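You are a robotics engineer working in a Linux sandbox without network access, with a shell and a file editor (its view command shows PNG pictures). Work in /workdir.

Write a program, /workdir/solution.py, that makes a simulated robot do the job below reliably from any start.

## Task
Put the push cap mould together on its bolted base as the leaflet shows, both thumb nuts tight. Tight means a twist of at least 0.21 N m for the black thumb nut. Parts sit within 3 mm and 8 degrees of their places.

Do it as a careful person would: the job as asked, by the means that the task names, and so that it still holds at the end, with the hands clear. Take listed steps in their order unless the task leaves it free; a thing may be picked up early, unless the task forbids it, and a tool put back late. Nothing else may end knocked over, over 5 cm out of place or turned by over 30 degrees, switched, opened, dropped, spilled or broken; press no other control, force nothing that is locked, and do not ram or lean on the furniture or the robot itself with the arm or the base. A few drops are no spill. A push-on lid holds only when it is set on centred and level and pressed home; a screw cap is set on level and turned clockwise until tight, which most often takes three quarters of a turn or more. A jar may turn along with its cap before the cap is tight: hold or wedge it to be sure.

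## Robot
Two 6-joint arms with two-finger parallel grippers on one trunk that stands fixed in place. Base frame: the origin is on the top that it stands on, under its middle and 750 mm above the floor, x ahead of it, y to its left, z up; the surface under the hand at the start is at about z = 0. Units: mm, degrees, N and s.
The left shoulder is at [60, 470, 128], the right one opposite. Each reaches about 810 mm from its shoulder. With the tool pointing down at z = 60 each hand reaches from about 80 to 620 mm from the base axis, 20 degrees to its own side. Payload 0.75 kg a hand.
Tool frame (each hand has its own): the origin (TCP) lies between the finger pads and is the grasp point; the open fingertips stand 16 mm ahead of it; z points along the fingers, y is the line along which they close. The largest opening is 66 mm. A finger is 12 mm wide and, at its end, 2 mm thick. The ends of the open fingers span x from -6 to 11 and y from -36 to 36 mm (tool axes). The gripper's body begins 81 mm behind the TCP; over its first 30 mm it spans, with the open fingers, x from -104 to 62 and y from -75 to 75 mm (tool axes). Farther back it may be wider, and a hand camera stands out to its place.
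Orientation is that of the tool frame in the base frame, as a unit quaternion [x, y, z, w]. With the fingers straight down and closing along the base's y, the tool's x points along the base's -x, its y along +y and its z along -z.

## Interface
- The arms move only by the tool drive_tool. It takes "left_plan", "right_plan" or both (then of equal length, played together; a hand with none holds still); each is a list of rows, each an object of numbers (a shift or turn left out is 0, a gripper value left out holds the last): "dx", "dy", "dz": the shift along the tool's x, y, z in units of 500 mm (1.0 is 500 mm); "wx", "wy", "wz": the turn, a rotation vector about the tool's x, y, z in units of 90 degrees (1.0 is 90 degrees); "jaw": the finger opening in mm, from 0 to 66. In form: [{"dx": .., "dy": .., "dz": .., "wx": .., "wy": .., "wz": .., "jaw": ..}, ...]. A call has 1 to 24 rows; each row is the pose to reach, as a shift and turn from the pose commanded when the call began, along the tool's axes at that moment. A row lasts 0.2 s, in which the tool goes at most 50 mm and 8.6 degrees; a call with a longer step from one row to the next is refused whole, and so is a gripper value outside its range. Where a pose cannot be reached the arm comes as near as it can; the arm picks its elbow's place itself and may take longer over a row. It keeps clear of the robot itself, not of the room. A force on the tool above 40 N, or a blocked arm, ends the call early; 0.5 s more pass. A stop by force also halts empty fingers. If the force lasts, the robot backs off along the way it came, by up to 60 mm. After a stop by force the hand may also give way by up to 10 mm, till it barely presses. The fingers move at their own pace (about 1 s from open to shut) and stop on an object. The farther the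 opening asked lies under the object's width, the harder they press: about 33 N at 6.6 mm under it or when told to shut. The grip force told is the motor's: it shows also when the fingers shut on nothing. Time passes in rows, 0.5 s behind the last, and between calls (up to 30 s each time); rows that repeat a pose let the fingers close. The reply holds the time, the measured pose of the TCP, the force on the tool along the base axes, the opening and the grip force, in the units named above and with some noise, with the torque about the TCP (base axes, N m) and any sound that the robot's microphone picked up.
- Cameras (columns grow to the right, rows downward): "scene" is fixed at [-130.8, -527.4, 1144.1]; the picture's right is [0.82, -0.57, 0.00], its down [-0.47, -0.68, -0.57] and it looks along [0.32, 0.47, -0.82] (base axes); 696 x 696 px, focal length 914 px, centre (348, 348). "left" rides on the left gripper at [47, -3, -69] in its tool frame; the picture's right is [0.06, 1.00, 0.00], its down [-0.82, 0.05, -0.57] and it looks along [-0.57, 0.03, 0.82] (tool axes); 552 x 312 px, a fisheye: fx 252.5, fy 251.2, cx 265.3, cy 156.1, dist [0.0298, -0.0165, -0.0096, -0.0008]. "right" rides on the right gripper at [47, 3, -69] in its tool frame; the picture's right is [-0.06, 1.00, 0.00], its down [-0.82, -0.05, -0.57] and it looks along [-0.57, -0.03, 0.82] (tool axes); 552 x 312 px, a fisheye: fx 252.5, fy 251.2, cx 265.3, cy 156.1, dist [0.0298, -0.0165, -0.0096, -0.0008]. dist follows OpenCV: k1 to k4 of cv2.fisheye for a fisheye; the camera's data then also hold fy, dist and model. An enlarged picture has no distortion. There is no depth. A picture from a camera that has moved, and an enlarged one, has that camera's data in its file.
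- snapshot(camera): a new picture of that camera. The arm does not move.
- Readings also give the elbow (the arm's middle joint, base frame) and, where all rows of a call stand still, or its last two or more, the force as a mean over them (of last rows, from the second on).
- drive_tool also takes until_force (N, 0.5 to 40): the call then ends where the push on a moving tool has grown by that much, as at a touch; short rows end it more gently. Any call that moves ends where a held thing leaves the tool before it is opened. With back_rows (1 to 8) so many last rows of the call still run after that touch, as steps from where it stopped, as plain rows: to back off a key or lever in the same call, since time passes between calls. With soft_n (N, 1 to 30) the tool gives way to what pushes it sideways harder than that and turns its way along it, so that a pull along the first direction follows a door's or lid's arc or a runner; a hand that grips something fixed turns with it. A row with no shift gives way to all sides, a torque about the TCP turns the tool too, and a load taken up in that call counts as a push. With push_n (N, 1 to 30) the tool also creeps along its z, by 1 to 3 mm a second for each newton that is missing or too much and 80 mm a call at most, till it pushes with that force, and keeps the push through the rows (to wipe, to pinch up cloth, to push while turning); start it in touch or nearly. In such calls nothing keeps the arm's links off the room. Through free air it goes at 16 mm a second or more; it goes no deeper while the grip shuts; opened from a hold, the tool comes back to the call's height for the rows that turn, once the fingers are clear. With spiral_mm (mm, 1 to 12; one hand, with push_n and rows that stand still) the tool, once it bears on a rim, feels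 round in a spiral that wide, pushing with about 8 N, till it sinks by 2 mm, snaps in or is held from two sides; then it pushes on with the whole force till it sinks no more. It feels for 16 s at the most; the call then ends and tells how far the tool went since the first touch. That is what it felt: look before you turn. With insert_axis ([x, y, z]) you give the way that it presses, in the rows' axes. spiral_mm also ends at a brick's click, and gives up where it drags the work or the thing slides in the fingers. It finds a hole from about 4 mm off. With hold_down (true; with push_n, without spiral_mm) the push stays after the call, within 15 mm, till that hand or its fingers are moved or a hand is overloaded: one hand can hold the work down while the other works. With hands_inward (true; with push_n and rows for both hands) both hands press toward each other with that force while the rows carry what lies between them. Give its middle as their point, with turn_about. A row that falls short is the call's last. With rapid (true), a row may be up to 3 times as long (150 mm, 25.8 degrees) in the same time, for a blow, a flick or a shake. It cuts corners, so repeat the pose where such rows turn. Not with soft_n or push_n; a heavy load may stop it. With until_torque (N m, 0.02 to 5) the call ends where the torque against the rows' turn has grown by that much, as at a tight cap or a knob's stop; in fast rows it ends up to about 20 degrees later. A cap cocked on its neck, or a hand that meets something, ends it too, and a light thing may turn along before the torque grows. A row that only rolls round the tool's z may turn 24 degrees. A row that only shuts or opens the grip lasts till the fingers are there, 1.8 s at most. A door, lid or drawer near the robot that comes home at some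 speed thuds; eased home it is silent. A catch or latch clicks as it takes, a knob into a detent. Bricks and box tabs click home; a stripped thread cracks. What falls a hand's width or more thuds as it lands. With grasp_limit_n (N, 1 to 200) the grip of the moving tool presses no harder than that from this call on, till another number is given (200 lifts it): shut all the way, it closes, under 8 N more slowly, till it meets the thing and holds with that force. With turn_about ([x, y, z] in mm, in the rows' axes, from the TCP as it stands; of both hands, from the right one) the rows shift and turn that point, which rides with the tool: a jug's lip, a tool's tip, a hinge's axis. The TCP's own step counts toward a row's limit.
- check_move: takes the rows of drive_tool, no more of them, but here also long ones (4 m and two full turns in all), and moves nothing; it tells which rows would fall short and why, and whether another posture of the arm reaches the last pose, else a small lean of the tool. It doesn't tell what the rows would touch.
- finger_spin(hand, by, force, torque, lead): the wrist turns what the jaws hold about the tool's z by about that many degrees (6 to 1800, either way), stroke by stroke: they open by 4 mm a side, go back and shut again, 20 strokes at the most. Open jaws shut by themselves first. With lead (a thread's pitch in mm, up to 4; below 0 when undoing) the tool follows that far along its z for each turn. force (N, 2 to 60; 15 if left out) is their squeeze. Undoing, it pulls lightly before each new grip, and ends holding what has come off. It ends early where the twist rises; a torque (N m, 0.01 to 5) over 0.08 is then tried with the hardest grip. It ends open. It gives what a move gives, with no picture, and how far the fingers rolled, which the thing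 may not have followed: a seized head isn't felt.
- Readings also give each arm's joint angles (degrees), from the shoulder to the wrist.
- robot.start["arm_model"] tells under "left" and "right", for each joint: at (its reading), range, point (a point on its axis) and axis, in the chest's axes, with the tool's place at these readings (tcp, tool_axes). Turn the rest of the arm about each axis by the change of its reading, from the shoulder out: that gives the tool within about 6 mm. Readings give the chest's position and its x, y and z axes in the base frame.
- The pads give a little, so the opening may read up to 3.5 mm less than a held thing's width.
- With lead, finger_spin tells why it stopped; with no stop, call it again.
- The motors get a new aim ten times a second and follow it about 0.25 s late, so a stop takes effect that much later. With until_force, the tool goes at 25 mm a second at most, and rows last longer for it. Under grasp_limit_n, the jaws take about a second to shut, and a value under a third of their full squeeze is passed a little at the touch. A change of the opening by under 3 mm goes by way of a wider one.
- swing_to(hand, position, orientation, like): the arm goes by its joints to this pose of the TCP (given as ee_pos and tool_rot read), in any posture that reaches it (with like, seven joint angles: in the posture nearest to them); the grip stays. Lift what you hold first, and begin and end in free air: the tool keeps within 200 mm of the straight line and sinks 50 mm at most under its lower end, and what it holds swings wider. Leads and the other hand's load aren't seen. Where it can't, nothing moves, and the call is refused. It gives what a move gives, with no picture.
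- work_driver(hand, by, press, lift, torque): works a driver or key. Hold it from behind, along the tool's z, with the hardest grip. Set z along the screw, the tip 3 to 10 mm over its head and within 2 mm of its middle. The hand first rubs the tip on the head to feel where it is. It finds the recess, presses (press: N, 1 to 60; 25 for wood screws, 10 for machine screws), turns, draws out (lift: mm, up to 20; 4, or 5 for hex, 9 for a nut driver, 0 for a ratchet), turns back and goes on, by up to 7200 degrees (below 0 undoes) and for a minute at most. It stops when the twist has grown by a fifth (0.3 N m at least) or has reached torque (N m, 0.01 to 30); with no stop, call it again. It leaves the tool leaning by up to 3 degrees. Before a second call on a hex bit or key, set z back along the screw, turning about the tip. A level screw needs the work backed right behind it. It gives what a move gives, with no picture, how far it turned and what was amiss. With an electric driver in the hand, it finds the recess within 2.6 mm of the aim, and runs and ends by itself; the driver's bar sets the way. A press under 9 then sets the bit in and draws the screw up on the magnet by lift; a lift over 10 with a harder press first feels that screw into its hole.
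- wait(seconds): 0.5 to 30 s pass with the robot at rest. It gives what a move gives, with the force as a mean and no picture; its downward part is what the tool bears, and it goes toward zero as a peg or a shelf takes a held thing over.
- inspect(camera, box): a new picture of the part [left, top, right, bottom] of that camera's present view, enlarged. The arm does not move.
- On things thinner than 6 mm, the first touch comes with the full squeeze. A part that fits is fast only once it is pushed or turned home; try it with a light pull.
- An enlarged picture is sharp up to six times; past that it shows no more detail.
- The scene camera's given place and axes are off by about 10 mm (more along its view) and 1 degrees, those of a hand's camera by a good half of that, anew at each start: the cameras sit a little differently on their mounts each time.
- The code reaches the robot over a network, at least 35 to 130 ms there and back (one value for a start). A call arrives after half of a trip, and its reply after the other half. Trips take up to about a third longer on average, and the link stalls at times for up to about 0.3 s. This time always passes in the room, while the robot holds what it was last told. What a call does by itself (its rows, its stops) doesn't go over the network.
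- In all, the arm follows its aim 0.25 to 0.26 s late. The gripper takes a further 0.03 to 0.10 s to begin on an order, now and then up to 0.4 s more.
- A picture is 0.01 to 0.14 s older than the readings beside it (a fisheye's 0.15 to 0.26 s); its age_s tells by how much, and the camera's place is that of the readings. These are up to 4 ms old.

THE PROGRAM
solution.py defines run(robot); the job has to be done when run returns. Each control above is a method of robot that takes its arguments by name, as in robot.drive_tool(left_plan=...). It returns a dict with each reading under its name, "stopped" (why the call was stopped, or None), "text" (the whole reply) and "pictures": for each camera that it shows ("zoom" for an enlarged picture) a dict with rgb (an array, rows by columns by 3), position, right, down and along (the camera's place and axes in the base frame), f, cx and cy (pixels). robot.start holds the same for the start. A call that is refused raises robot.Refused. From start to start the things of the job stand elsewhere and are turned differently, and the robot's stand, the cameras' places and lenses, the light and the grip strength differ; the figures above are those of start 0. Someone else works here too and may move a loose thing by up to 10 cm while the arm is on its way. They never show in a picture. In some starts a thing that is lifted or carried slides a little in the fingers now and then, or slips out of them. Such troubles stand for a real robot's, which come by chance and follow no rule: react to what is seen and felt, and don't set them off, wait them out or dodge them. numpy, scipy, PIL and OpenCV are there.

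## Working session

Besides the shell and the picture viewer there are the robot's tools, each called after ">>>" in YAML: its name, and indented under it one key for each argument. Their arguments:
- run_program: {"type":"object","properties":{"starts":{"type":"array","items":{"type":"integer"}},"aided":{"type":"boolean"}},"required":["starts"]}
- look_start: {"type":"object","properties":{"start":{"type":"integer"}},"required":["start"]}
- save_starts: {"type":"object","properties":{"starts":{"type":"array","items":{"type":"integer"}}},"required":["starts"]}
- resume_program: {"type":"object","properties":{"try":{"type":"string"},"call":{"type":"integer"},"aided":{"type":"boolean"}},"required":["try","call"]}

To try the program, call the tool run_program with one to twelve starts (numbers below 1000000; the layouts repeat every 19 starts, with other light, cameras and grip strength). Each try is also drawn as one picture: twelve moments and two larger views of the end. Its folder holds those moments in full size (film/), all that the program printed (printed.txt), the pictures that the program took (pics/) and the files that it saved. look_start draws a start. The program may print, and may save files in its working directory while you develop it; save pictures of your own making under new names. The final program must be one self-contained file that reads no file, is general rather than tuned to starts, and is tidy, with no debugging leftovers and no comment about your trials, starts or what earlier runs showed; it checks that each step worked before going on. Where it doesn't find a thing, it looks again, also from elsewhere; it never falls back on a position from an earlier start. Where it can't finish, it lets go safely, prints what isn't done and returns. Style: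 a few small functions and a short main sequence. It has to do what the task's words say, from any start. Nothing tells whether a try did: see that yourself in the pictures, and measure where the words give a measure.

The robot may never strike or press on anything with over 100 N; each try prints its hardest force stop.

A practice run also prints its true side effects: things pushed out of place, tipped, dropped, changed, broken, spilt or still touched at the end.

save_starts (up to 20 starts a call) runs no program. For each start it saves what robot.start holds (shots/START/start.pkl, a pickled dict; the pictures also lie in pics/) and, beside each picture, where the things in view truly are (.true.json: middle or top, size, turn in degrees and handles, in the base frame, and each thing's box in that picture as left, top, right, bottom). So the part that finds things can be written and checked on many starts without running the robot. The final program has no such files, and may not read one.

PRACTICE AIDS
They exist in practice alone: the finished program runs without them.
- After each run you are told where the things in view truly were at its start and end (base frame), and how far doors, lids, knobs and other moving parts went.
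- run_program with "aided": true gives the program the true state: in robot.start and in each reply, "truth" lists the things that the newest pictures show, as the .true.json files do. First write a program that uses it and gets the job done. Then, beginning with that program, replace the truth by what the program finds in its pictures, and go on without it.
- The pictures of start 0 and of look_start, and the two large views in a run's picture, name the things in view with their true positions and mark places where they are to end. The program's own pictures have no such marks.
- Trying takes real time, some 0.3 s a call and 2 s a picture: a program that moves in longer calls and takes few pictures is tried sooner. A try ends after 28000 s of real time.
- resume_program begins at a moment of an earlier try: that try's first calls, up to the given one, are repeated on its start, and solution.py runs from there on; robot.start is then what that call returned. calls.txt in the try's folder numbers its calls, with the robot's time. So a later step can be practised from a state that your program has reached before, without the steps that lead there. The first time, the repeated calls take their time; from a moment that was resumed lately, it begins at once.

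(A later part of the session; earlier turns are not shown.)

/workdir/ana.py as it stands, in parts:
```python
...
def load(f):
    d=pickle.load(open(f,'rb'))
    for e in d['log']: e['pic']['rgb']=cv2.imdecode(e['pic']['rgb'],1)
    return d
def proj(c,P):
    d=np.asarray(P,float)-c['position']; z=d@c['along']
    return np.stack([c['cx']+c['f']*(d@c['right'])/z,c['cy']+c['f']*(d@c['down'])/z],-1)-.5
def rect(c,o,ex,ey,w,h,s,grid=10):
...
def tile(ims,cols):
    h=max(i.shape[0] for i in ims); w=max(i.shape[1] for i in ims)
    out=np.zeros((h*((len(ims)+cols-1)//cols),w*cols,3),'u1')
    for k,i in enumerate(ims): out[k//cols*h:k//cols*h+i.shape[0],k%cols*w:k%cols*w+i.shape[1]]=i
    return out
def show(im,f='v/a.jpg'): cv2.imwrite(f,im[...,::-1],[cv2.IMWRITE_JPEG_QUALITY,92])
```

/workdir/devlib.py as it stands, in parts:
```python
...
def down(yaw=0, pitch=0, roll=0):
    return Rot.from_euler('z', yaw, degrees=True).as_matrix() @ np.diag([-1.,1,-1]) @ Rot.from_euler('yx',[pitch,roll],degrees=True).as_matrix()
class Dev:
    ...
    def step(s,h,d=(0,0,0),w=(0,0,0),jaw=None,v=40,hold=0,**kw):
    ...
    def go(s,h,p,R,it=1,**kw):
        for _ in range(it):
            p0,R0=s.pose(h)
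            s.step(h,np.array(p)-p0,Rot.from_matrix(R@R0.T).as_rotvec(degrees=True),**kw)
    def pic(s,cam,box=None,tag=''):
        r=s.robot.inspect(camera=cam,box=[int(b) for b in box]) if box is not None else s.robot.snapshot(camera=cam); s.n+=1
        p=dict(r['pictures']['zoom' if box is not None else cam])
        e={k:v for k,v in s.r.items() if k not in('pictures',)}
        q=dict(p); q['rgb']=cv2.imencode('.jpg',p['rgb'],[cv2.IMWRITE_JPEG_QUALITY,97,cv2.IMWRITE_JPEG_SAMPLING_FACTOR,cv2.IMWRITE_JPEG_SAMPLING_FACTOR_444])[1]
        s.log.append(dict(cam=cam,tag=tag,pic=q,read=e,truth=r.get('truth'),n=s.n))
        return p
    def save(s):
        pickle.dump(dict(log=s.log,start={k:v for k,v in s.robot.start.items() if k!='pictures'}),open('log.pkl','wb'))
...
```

View /workdir/v/a.jpg

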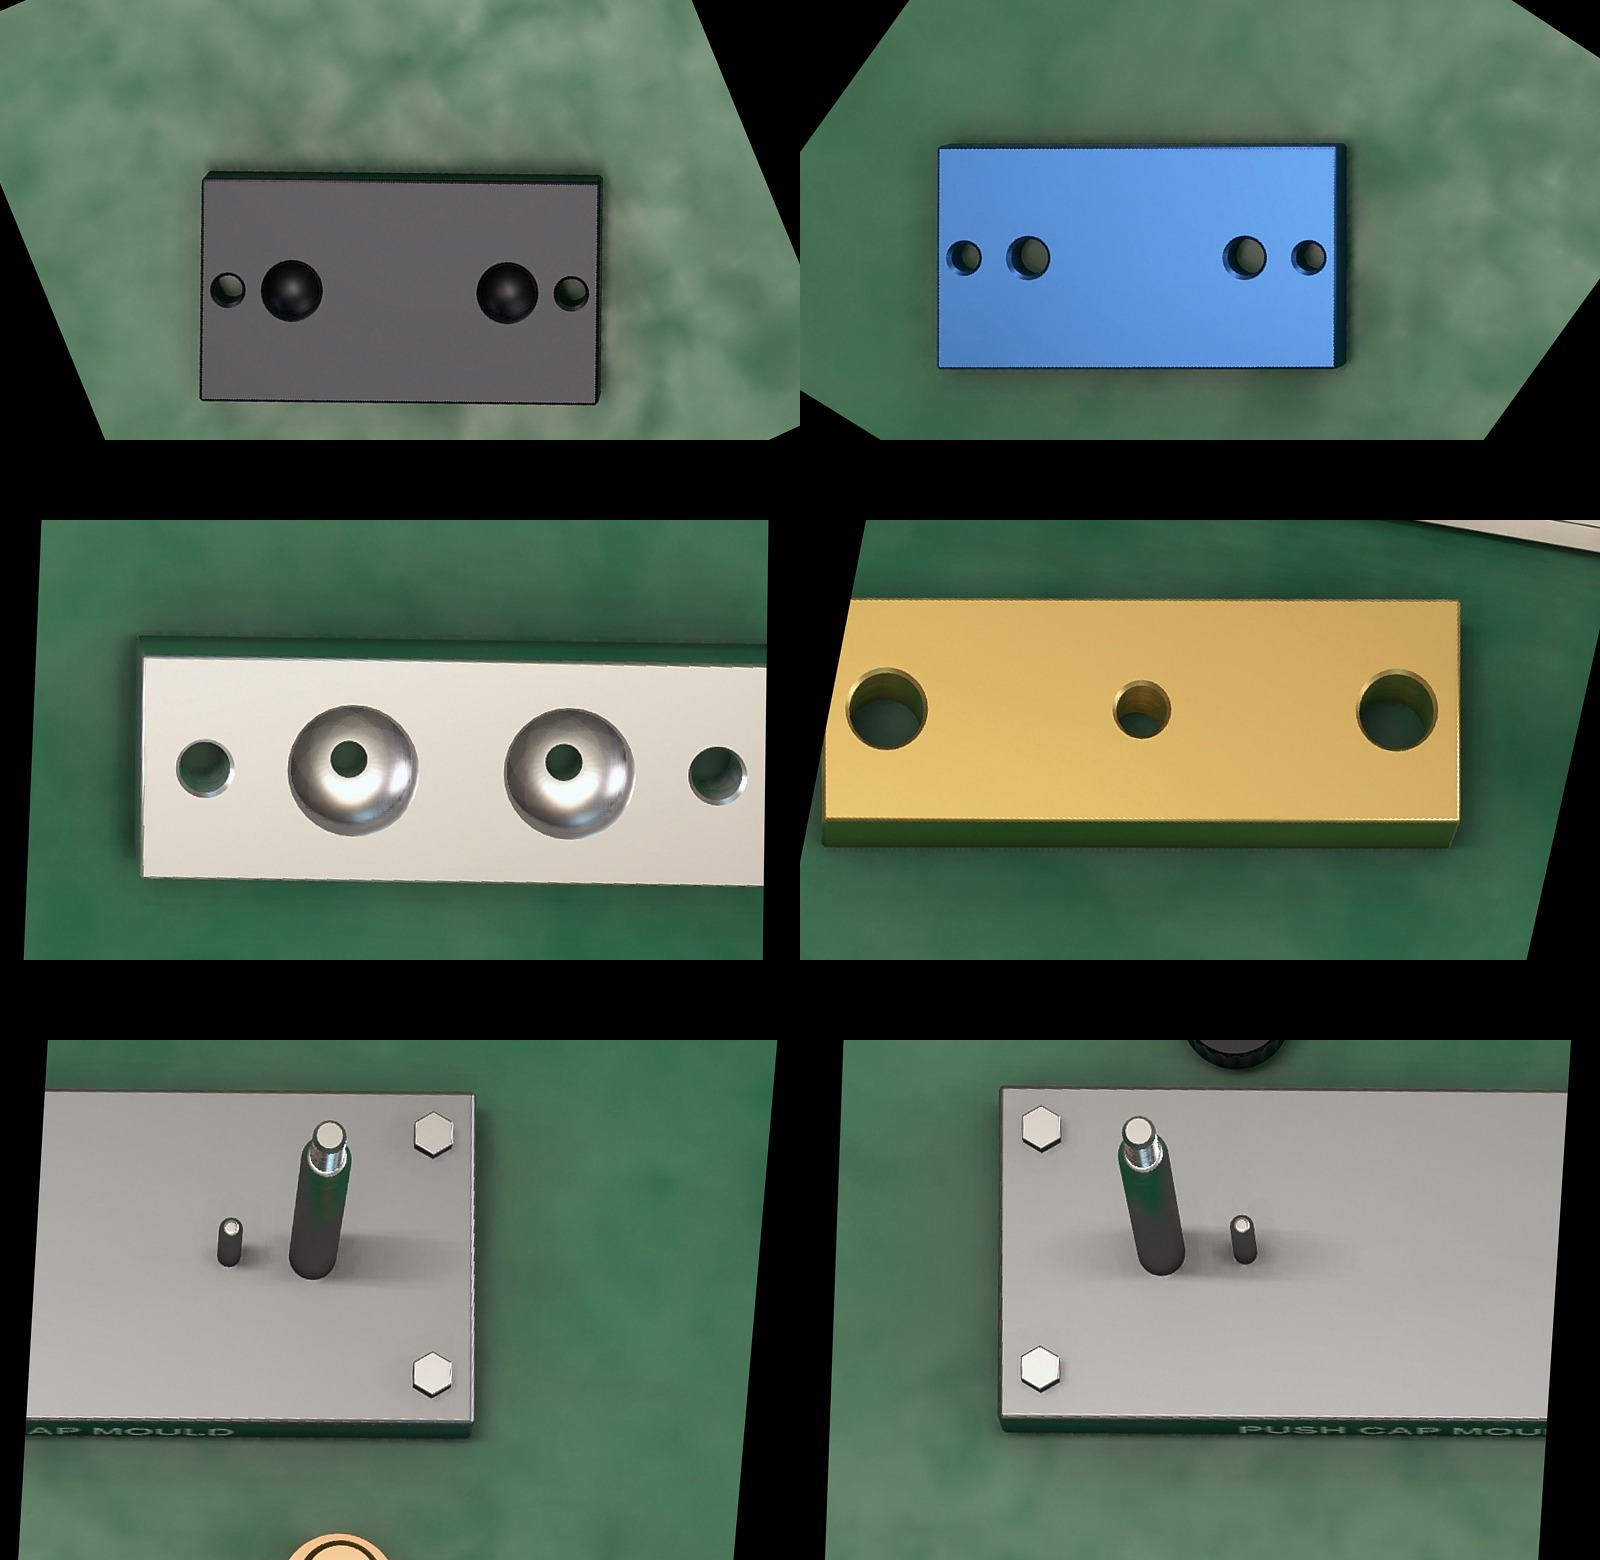

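```bash
cd /workdir && cat > t1.py <<'EOF'
from ana import *
from scipy.optimize import least_squares
d=load('data/geo18.pkl'); T=d['start']['truth']; T=T['things'] if isinstance(T,dict) else T
c=dict(d['log'][13]['pic'])
# top centres picked in picture 016
obs=[((480,-250,73),(830-696,761-696)),((480,-300,73),(894-696,715-696)),((468,-428,31),(1074-696,738-696)),((405,-227,45),(1053-696,899-696)),((407,-163,26),(966.5-696,1036-696)),((382,-53,45),(907-696,1122-696)),((386,-425,22),(1314-696,786-696))]
def cam(c,x):
    R=Rot.from_rotvec(x[:3],degrees=True).as_matrix(); k=dict(c); k['position']=c['position']+x[3:]
    for a in('right','down','along'): k[a]=R@c[a]
    return k
r=least_squares(lambda x:np.r_[(proj(cam(c,x),[o[0] for o in obs])-[o[1] for o in obs]).ravel(),x[:3],x[3:]/10],np.zeros(6)); print(r.x,r.fun[:14])
ims=[]
for k,P,h,w in((4,(300,14,0),140,30),(4,(300,-114,0),140,30),(4,(300,-93,0),140,20),(13,(480,-250,0),140,20),(13,(468,-428,0),140,30),(13,(407,-163,0),140,30),(13,(386,-425,0),140,36),(15,(212,-38,0),140,36)):
    cc=cam(d['log'][k]['pic'],r.x); v=np.array(P)-cc['position']; v[2]=0; v/=np.linalg.norm(v)
    ims.append(rect(cc,np.array(P)+[0,0,60],np.array([v[1],-v[0],0]),np.array([0,0,-1]),w,150,8,5))
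show(np.hstack(ims))
EOF
python3 t1.py
```

```text
[-0.79  0.83 -0.77  3.52 -1.26 -2.59] [ 0.28  0.03 -0.56 -0.01  0.41 -0.75 -0.53  0.31  1.46  1.02 -0.68 -0.78 -0.39  0.17]
```

View /workdir/v/a.jpg

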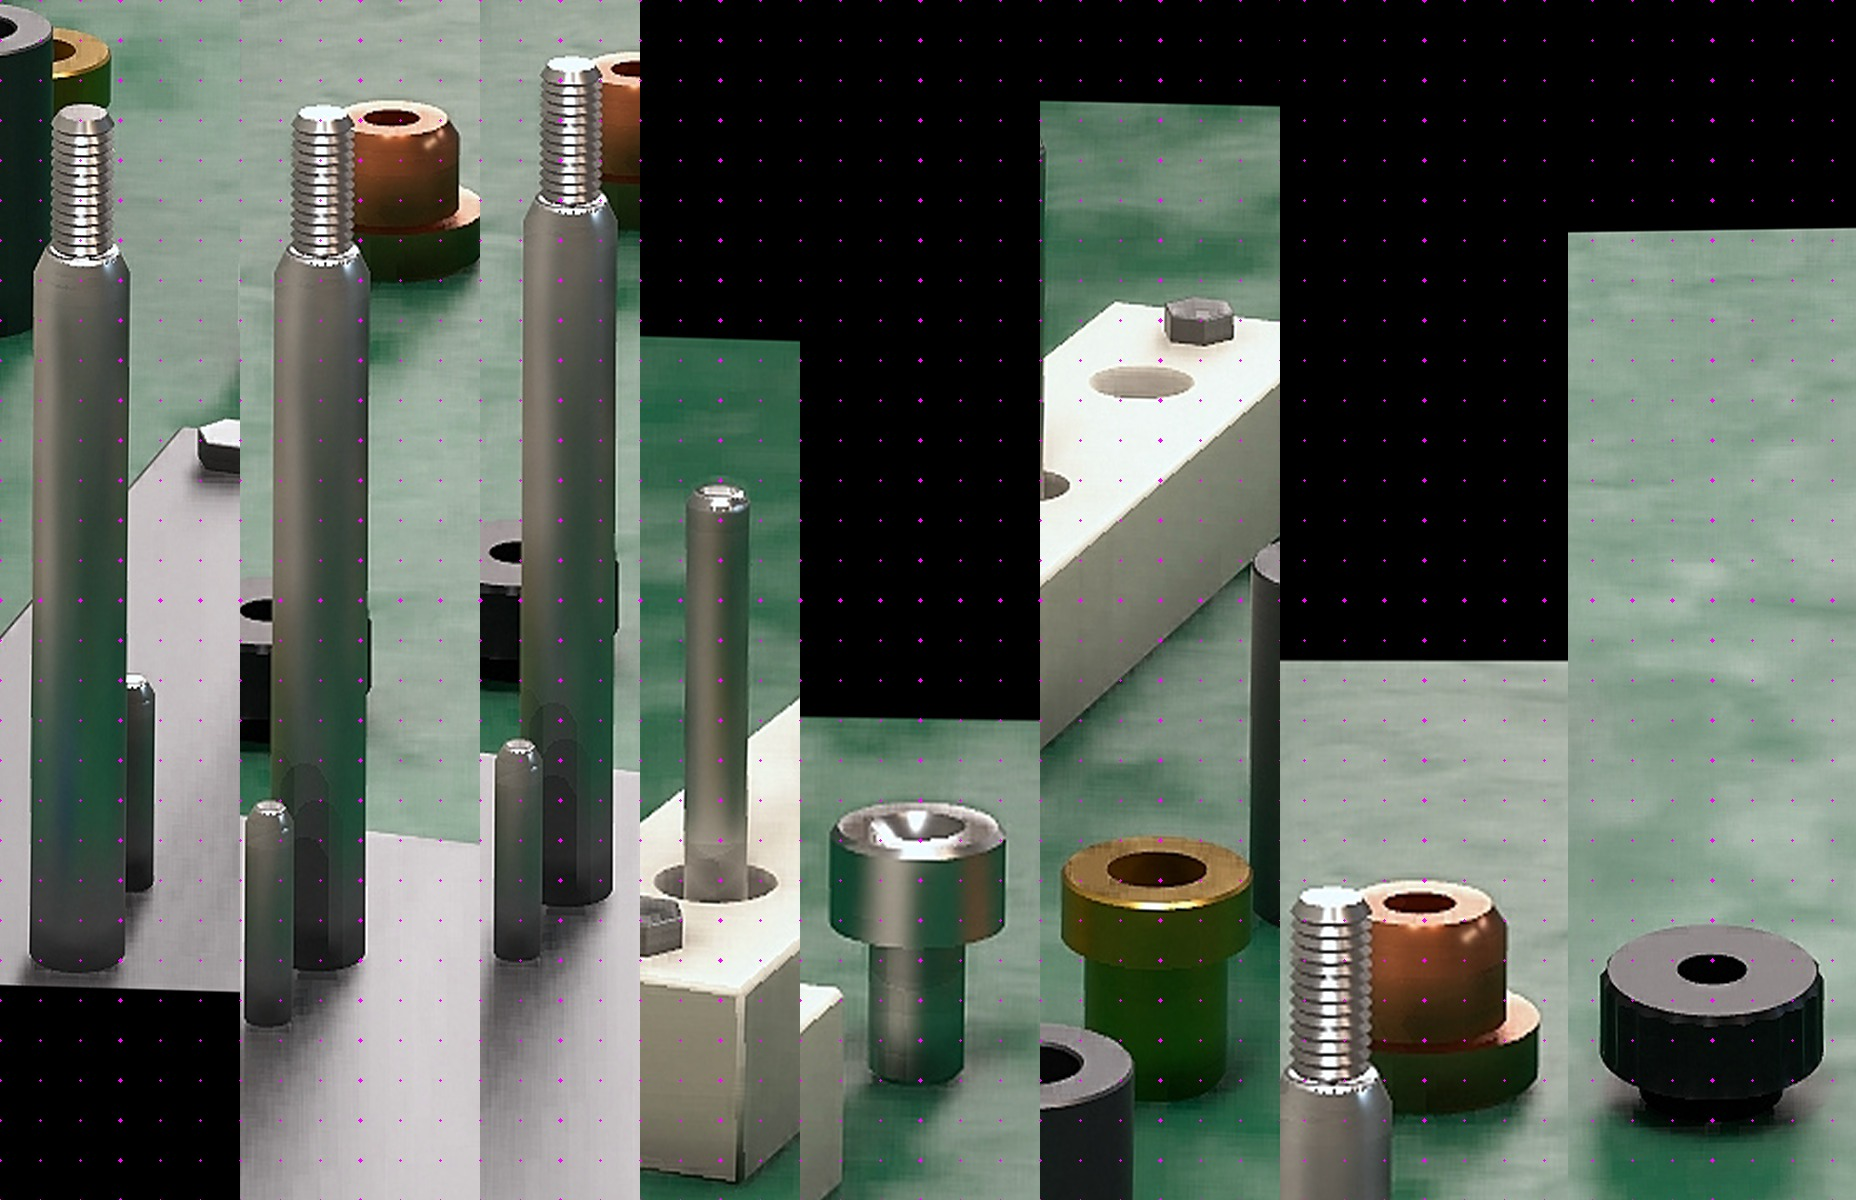

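```bash
cd /workdir
cat > e2.py <<'EOF'
def run(robot):
    D=Dev(robot)
    T=robot.start['truth']
    T=T['things'] if isinstance(T,dict) else T
    rack=[t for t in T if t['name']=='ejector pin'][0]['centre']
    base=np.array([rack[0]-180,rack[1]+200,0])
    park={'left':[280,560,330],'right':[280,-480,330]}
    D.go('left',park['left'],down()); D.go('right',park['right'],down())
    c=robot.start['pictures']['scene']
    def z(P,tag,w):
        u=np.clip(proj(c,P),w,696-w); D.pic('scene',[u[0]-w,u[1]-w,u[0]+w,u[1]+w],tag)
    for h,sg in (('right',-1),('left',1)):
        D.pic(h,[150,60,380,290],'open')
        D.step(h,jaw=25,hold=5); D.pic(h,[185,70,345,230],'mid')
        D.step(h,jaw=66,hold=5)
        for yaw,off,zz in ((0,(10,0),260),(0,(10,0),180),(0,(10,40),150),(0,(10,-40),150),(45,(0,0),200),(90,(0,20),260),(90,(0,20),160),(-45,(0,0),200),(-90,(0,-20),260),(-90,(0,-20),160),(-sg*180,(-10,0),200)):
            if yaw in(-45,180): D.go(h,base+[0,0,220],down(0)); D.go(h,base+[0,0,220],down(yaw/2))
            D.go(h,base+[*off,zz],down(yaw),it=2)
            D.pic(h,[135,0,395,200],'base')
            if h=='right' and zz==260 and yaw>=0 and rack[1]==-250: z(base+[*off,zz+70],'grip',100)
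        D.go(h,base+[0,0,260],down(-sg*90))
        for x,y in ((200,250),(420,250),(420,450)):
            D.go(h,[x,sg*y+50*(sg<0),300],down(0,20))
            D.pic(h,[65,0,465,200],'survey')
        D.go(h,park[h],down())
    D.save()
EOF
cat devlib.py e2.py > solution.py
```

```text
(no output)
```

>>> run_program:
  starts: [18,7]
  aided: true

```text
start 18: the program ran to its end; ended at 98 s after 100 calls; force stops 0; side effects: none; picture: runs/005_start18/film.png
truly, at the start (base frame, mm): black ejector plate middle [104.0, -73.0, 6.0], turned 179.0 degrees; blue retainer plate middle [337.0, 135.0, 5.0], turned -78.0 degrees; silver core plate middle [464.0, 121.0, 8.0], turned -95.0 degrees; gold cavity plate middle [482.0, -79.0, 10.0], turned -91.0 degrees; ejector pin middle [480.0, -250.0, 39.0], turned -90.0 degrees; red buffer middle [189.0, 182.0, 11.0], turned -91.0 degrees; grey spacer middle [405.0, -227.0, 22.0], turned 80.0 degrees; copper core middle [386.0, -425.0, 11.0], turned 123.0 degrees; brass guide bush middle [407.0, -163.0, 13.0], turned 26.0 degrees; ejector pin middle [480.0, -300.0, 39.0], turned -90.0 degrees; red buffer middle [411.0, 265.0, 11.0], turned -99.0 degrees; grey spacer middle [382.0, -53.0, 22.0], turned 4.0 degrees; copper core middle [158.0, -255.0, 11.0], turned 59.0 degrees; brass guide bush middle [410.0, -274.0, 13.0], turned -1.0 degrees; steel sprue bush middle [468.0, -428.0, 16.0], turned 111.0 degrees; black thumb nut middle [212.0, -38.0, 8.0], turned -16.0 degrees
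truly, at the end (base frame, mm): black ejector plate middle [104.0, -73.0, 6.0], turned 179.0 degrees; blue retainer plate middle [337.0, 135.0, 5.0], turned -78.0 degrees; silver core plate middle [464.0, 121.0, 8.0], turned -95.0 degrees; gold cavity plate middle [482.0, -79.0, 10.0], turned -91.0 degrees; ejector pin middle [480.0, -250.0, 39.0], turned -90.0 degrees; red buffer middle [189.0, 182.0, 11.0], turned -91.0 degrees; grey spacer middle [405.0, -227.0, 22.0], turned 80.0 degrees; copper core middle [386.0, -425.0, 11.0], turned 123.0 degrees; brass guide bush middle [407.0, -163.0, 13.0], turned 26.0 degrees; ejector pin middle [480.0, -300.0, 39.0], turned -90.0 degrees; red buffer middle [411.0, 265.0, 11.0], turned -99.0 degrees; grey spacer middle [382.0, -53.0, 22.0], turned 4.0 degrees; copper core middle [158.0, -255.0, 11.0], turned 59.0 degrees; brass guide bush middle [410.0, -274.0, 13.0], turned -1.0 degrees; steel sprue bush middle [468.0, -428.0, 16.0], turned 111.0 degrees; black thumb nut middle [212.0, -38.0, 8.0], turned -16.0 degrees

start 7: the program ran to its end; ended at 107 s after 98 calls; force stops 0; side effects: none; picture: runs/005_start7/film.png
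truly, at the start (base frame, mm): black ejector plate middle [151.0, 218.0, 6.0], turned 154.0 degrees; blue retainer plate middle [219.0, 382.0, 5.0], turned -148.0 degrees; silver core plate middle [439.0, 265.0, 8.0], turned 90.0 degrees; gold cavity plate middle [464.0, 11.0, 10.0], turned -82.0 degrees; ejector pin middle [480.0, -150.0, 39.0], turned -90.0 degrees; red buffer middle [470.0, 380.0, 11.0], turned 30.0 degrees; grey spacer middle [192.0, 41.0, 22.0], turned -179.0 degrees; copper core middle [222.0, -21.0, 11.0], turned 93.0 degrees; brass guide bush middle [207.0, -101.0, 13.0], turned -93.0 degrees; ejector pin middle [480.0, -200.0, 39.0], turned -90.0 degrees; red buffer middle [545.0, 313.0, 11.0], turned 21.0 degrees; grey spacer middle [458.0, -357.0, 22.0], turned 25.0 degrees; copper core middle [325.0, -168.0, 11.0], turned 91.0 degrees; brass guide bush middle [341.0, -271.0, 13.0], turned -56.0 degrees; steel sprue bush middle [394.0, -201.0, 16.0], turned 39.0 degrees; black thumb nut middle [368.0, 96.0, 8.0], turned -88.0 degrees
truly, at the end (base frame, mm): black ejector plate middle [151.0, 218.0, 6.0], turned 154.0 degrees; blue retainer plate middle [219.0, 382.0, 5.0], turned -148.0 degrees; silver core plate middle [439.0, 265.0, 8.0], turned 90.0 degrees; gold cavity plate middle [464.0, 11.0, 10.0], turned -82.0 degrees; ejector pin middle [480.0, -150.0, 39.0], turned -90.0 degrees; red buffer middle [470.0, 380.0, 11.0], turned 30.0 degrees; grey spacer middle [192.0, 41.0, 22.0], turned -179.0 degrees; copper core middle [222.0, -21.0, 11.0], turned 93.0 degrees; brass guide bush middle [207.0, -101.0, 13.0], turned -93.0 degrees; ejector pin middle [480.0, -200.0, 39.0], turned -90.0 degrees; red buffer middle [545.0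, 313.0, 11.0], turned 21.0 degrees; grey spacer middle [458.0, -357.0, 22.0], turned 25.0 degrees; copper core middle [325.0, -168.0, 11.0], turned 91.0 degrees; brass guide bush middle [341.0, -271.0, 13.0], turned -56.0 degrees; steel sprue bush middle [394.0, -201.0, 16.0], turned 39.0 degrees; black thumb nut middle [368.0, 96.0, 8.0], turned -88.0 degrees
```

```bash
cd /workdir; for s in 7 18; do cp runs/005_start$s/log.pkl data/cal$s.pkl; done; cat > t1.py <<'EOF'
from ana import *
d=load('data/cal18.pkl')
ims=[]
for e in d['log']:
    if e['tag']=='grip':
        p=np.array(e['read']['right_ee_pos'])
        ims.append(rect(e['pic'],p+[0,0,70],np.array([-1,0,0]),np.array([0,0,-1]),230,230,3,10))
ims+=[e['pic']['rgb'] for e in d['log'] if e['tag'] in('open','mid')]
show(tile(ims,3))
EOF
python3 t1.py
```

```text
(no output)
```

View /workdir/v/a.jpg

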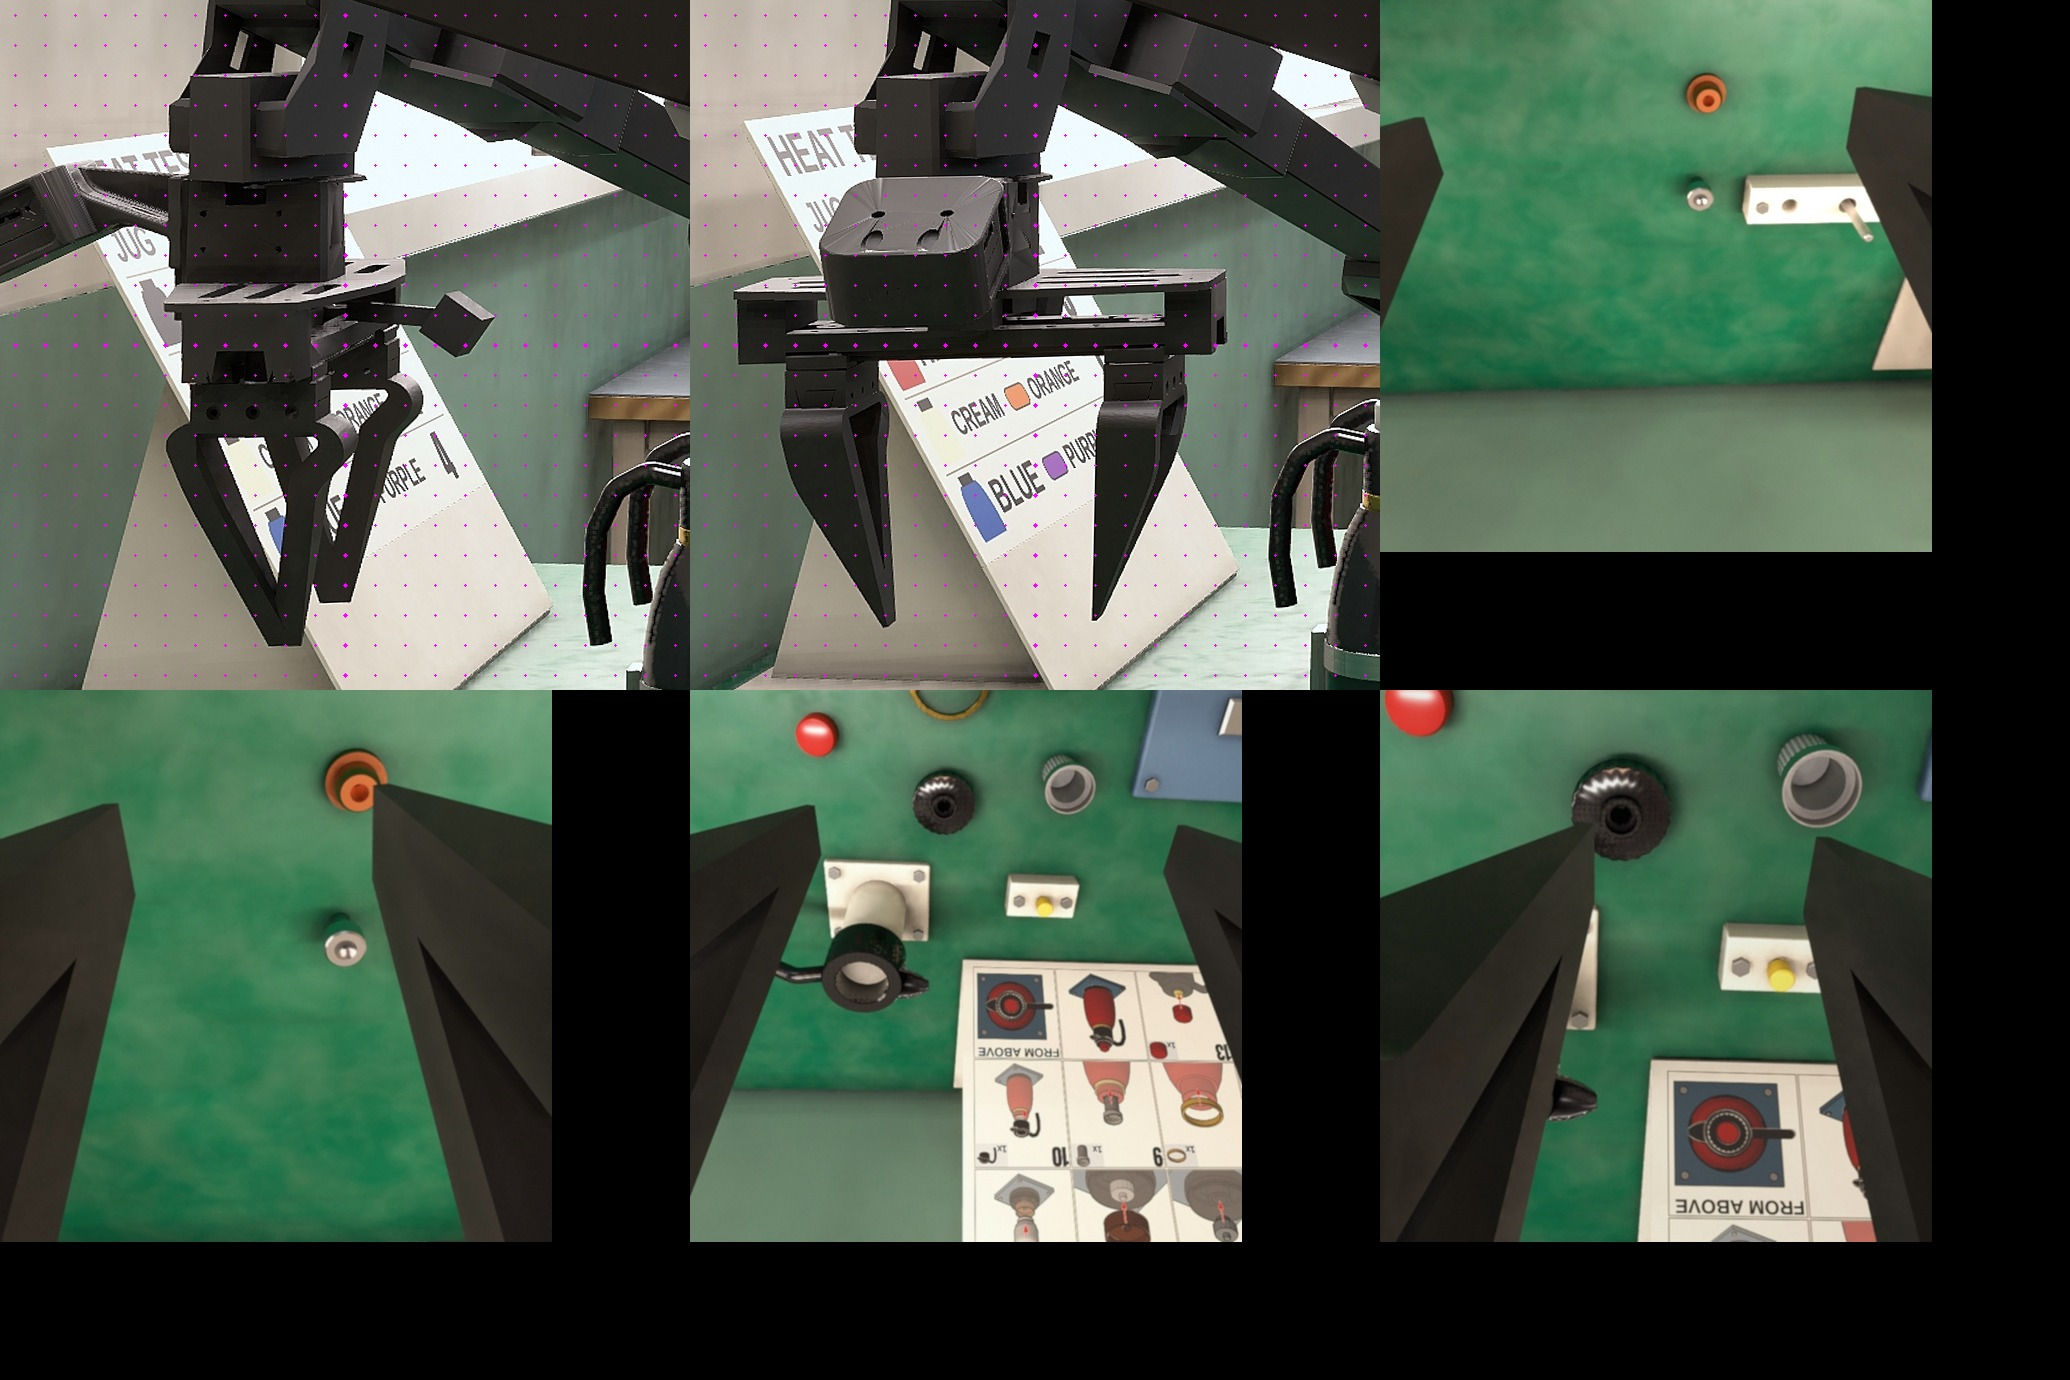

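```bash
cd /workdir && cat > t1.py <<'EOF'
from ana import *
d=load('data/cal7.pkl')
L=[e for e in d['log'] if e['tag'] in('base','survey') and e['cam']=='right']+[d['log'][-2]]
for e in (L[0],L[-2],L[-1]): print({k:v for k,v in e['pic'].items() if k in('f','cx','cy')})
show(cv2.resize(tile([e['pic']['rgb'] for e in L],5),None,fx=.72,fy=.72,interpolation=cv2.INTER_AREA))
EOF
python3 t1.py
```

```text
{'f': 420.8, 'cx': 276.7, 'cy': 402.0}
{'f': 223.2, 'cx': 276.6, 'cy': 359.3}
{'f': 223.2, 'cx': 276.6, 'cy': 359.3}
```

View /workdir/v/a.jpg

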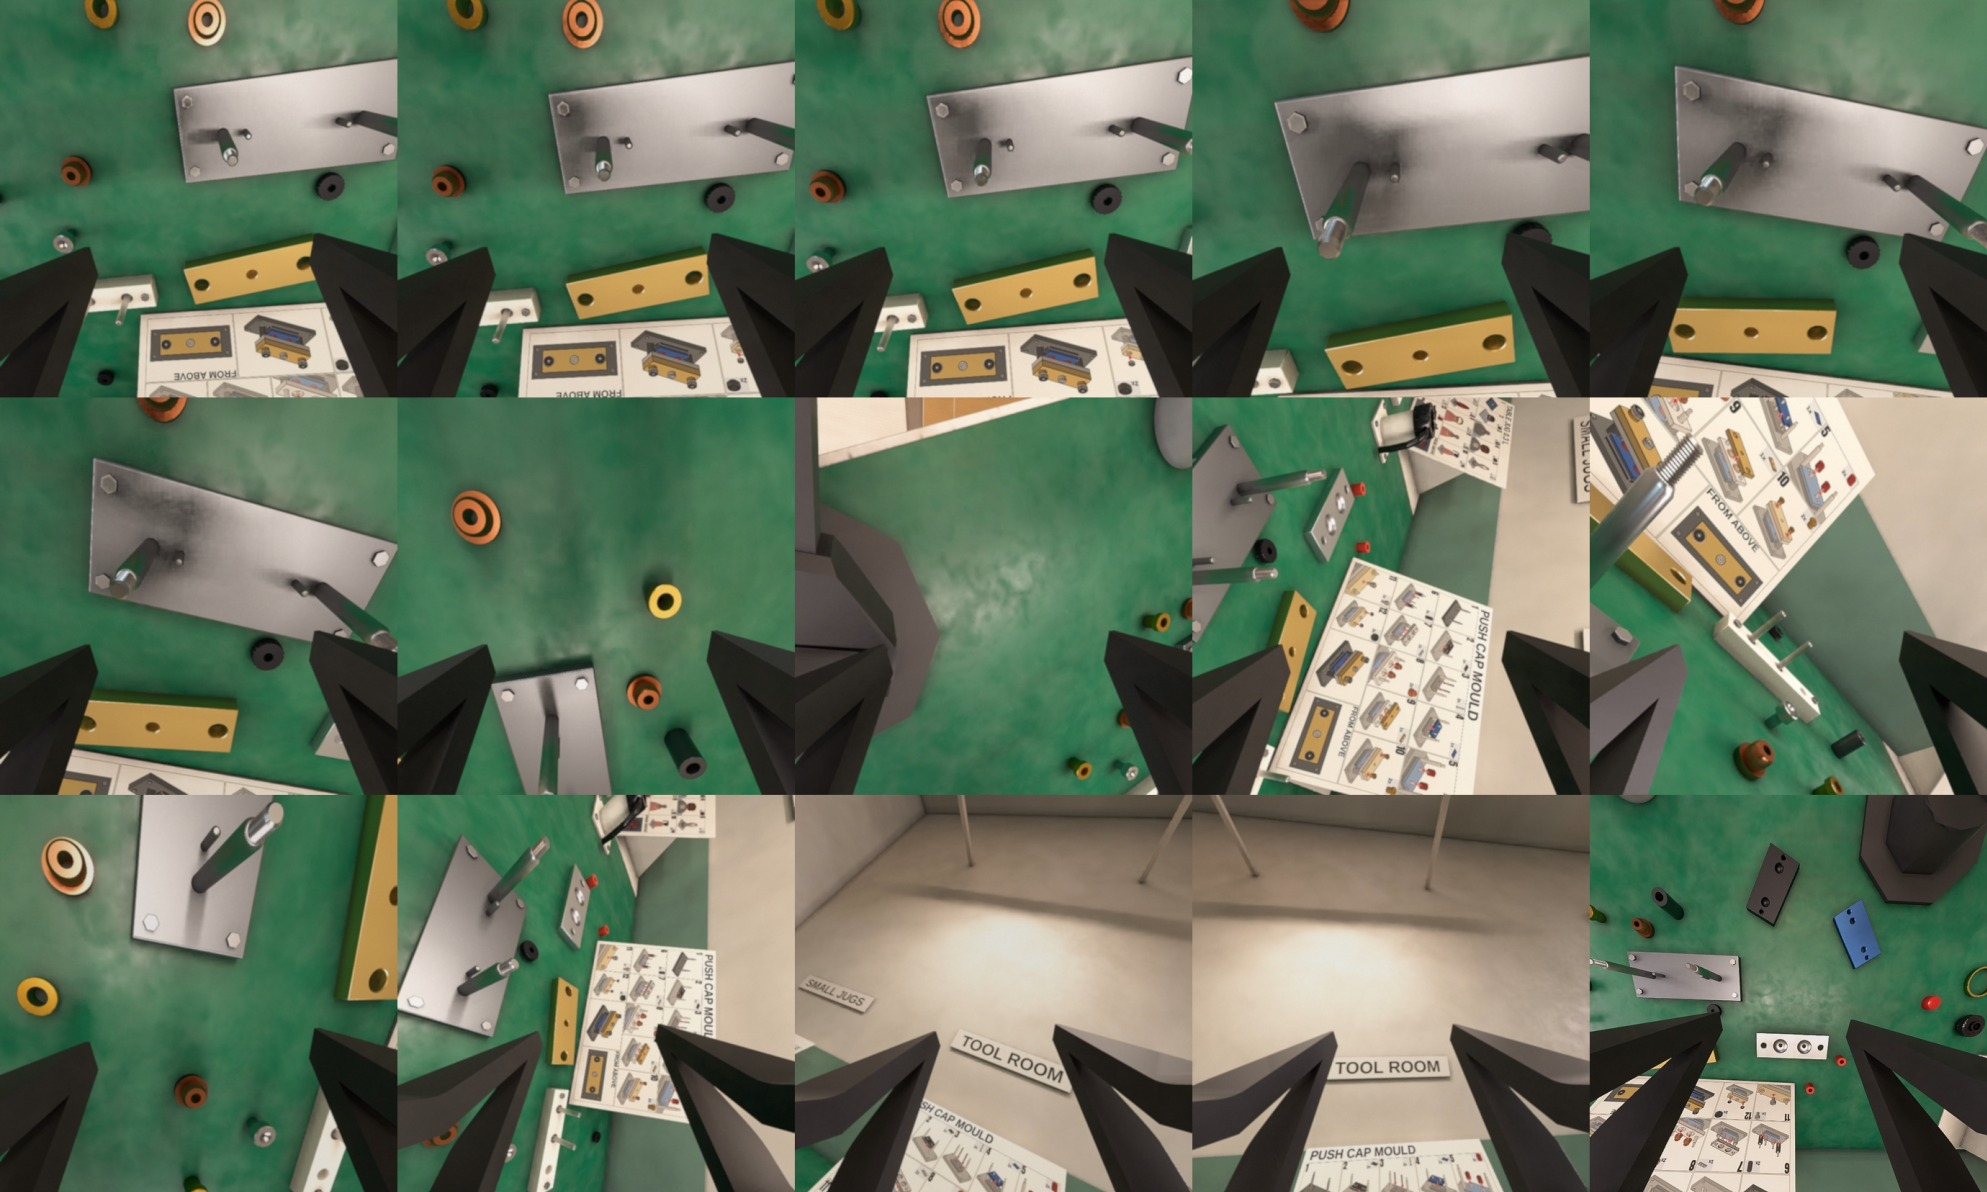

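```bash
cd /workdir && cat > t1.py <<'EOF'
from ana import *
for s in (7,18):
  d=load(f'data/cal{s}.pkl')
  for i,e in enumerate(d['log']):
    h=e['cam']
    if e['tag']=='base' and (i<8 or (h=='left')==(s==7)):
        r=e['read']; print(s,i,h,r[h+'_ee_pos'],r[h+'_joint angles'],[l for l in r['text'].split('\n') if not l.startswith(('left','right','chest','time'))])
EOF
python3 t1.py
```

```text
7 2 right [303.0, -33.8, 270.1] [61.2, 41.2, 0.0, 17.7, -0.9, 121.1, 60.3] []
7 3 right [302.6, -14.7, 243.1] [62.3, 46.7, 0.0, 12.7, -0.9, 121.1, 61.4] []
7 4 right [303.3, -4.6, 233.0] [62.6, 47.8, 0.0, 12.7, -0.6, 119.0, 62.5] []
7 5 right [310.0, 8.3, 143.1] [62.4, 42.0, 0.0, 41.9, 0.0, 97.2, 62.2] []
7 6 right [309.1, 22.9, 172.8] [62.8, 53.4, 0.0, 14.4, 1.3, 112.8, 46.5] []
7 7 right [307.4, 20.7, 176.9] [62.8, 53.6, 0.0, 13.2, 1.4, 114.0, 43.0] []
7 18 left [307.4, 47.5, 260.3] [59.8, 32.3, 0.0, 36.1, -0.3, 111.7, 59.4] []
7 19 left [310.0, 50.3, 180.3] [59.2, 26.6, 0.0, 61.4, 0.0, 91.7, 59.4] []
7 20 left [309.9, 92.0, 152.8] [56.5, 19.2, 0.0, 78.4, 0.1, 82.2, 56.5] []
7 21 left [311.6, 9.2, 150.4] [61.4, 36.3, 0.0, 50.7, -0.1, 93.1, 61.4] []
7 22 left [300.7, 49.6, 200.8] [60.4, 26.1, 0.0, 58.3, -0.3, 95.5, 105.6] []
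7 23 left [299.9, 70.4, 260.2] [59.1, 24.7, 0.0, 49.1, -0.1, 106.6, 149.2] []
7 24 left [299.4, 71.8, 163.5] [59.0, 20.8, 0.0, 73.8, -0.1, 84.4, 149.4] []
7 25 left [299.7, 51.1, 200.7] [60.1, 25.7, 0.0, 59.0, 0.3, 95.3, 14.5] []
7 26 left [302.6, 26.8, 251.1] [61.2, 39.3, 0.0, 25.3, 0.4, 116.0, -28.8] []
7 27 left [297.4, 33.3, 166.3] [61.6, 28.7, 0.0, 60.6, -0.3, 90.4, -28.9] []
7 28 left [292.9, 48.8, 206.4] [61.0, 24.8, 0.0, 59.3, 0.1, 95.1, -118.8] []
18 2 right [309.4, -48.7, 259.0] [59.5, 32.8, 0.0, 35.6, -0.3, 112.1, 59.3] []
18 4 right [310.1, -51.6, 175.7] [59.1, 27.2, 0.0, 61.2, 0.2, 92.3, 59.1] []
18 5 right [310.9, -11.5, 150.9] [61.3, 35.4, 0.0, 52.2, 0.0, 92.2, 61.3] []
18 6 right [309.4, -89.4, 149.2] [56.7, 20.0, 0.0, 77.9, 0.1, 82.4, 56.5] []
18 7 right [299.9, -50.3, 200.2] [60.2, 26.1, 0.0, 58.5, 0.2, 95.7, 14.7] []
18 8 right [302.5, -26.6, 251.5] [61.3, 40.0, 0.0, 24.0, 0.2, 116.7, -29.1] []
18 10 right [298.9, -31.0, 159.7] [61.5, 29.4, 0.0, 60.8, -0.1, 89.7, -28.7] []
18 11 right [300.3, -49.8, 199.5] [60.2, 25.9, 0.0, 58.8, 0.1, 95.1, 105.6] []
18 12 right [301.4, -68.4, 260.9] [59.1, 24.8, 0.0, 48.7, -0.2, 106.2, 149.4] []
18 13 right [298.7, -73.3, 160.5] [59.0, 21.4, 0.0, 73.5, -0.1, 85.3, 149.1] []
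18 14 right [290.0, -49.6, 199.4] [61.2, 25.0, 0.0, 60.3, 0.2, 94.8, -119.3] []
```

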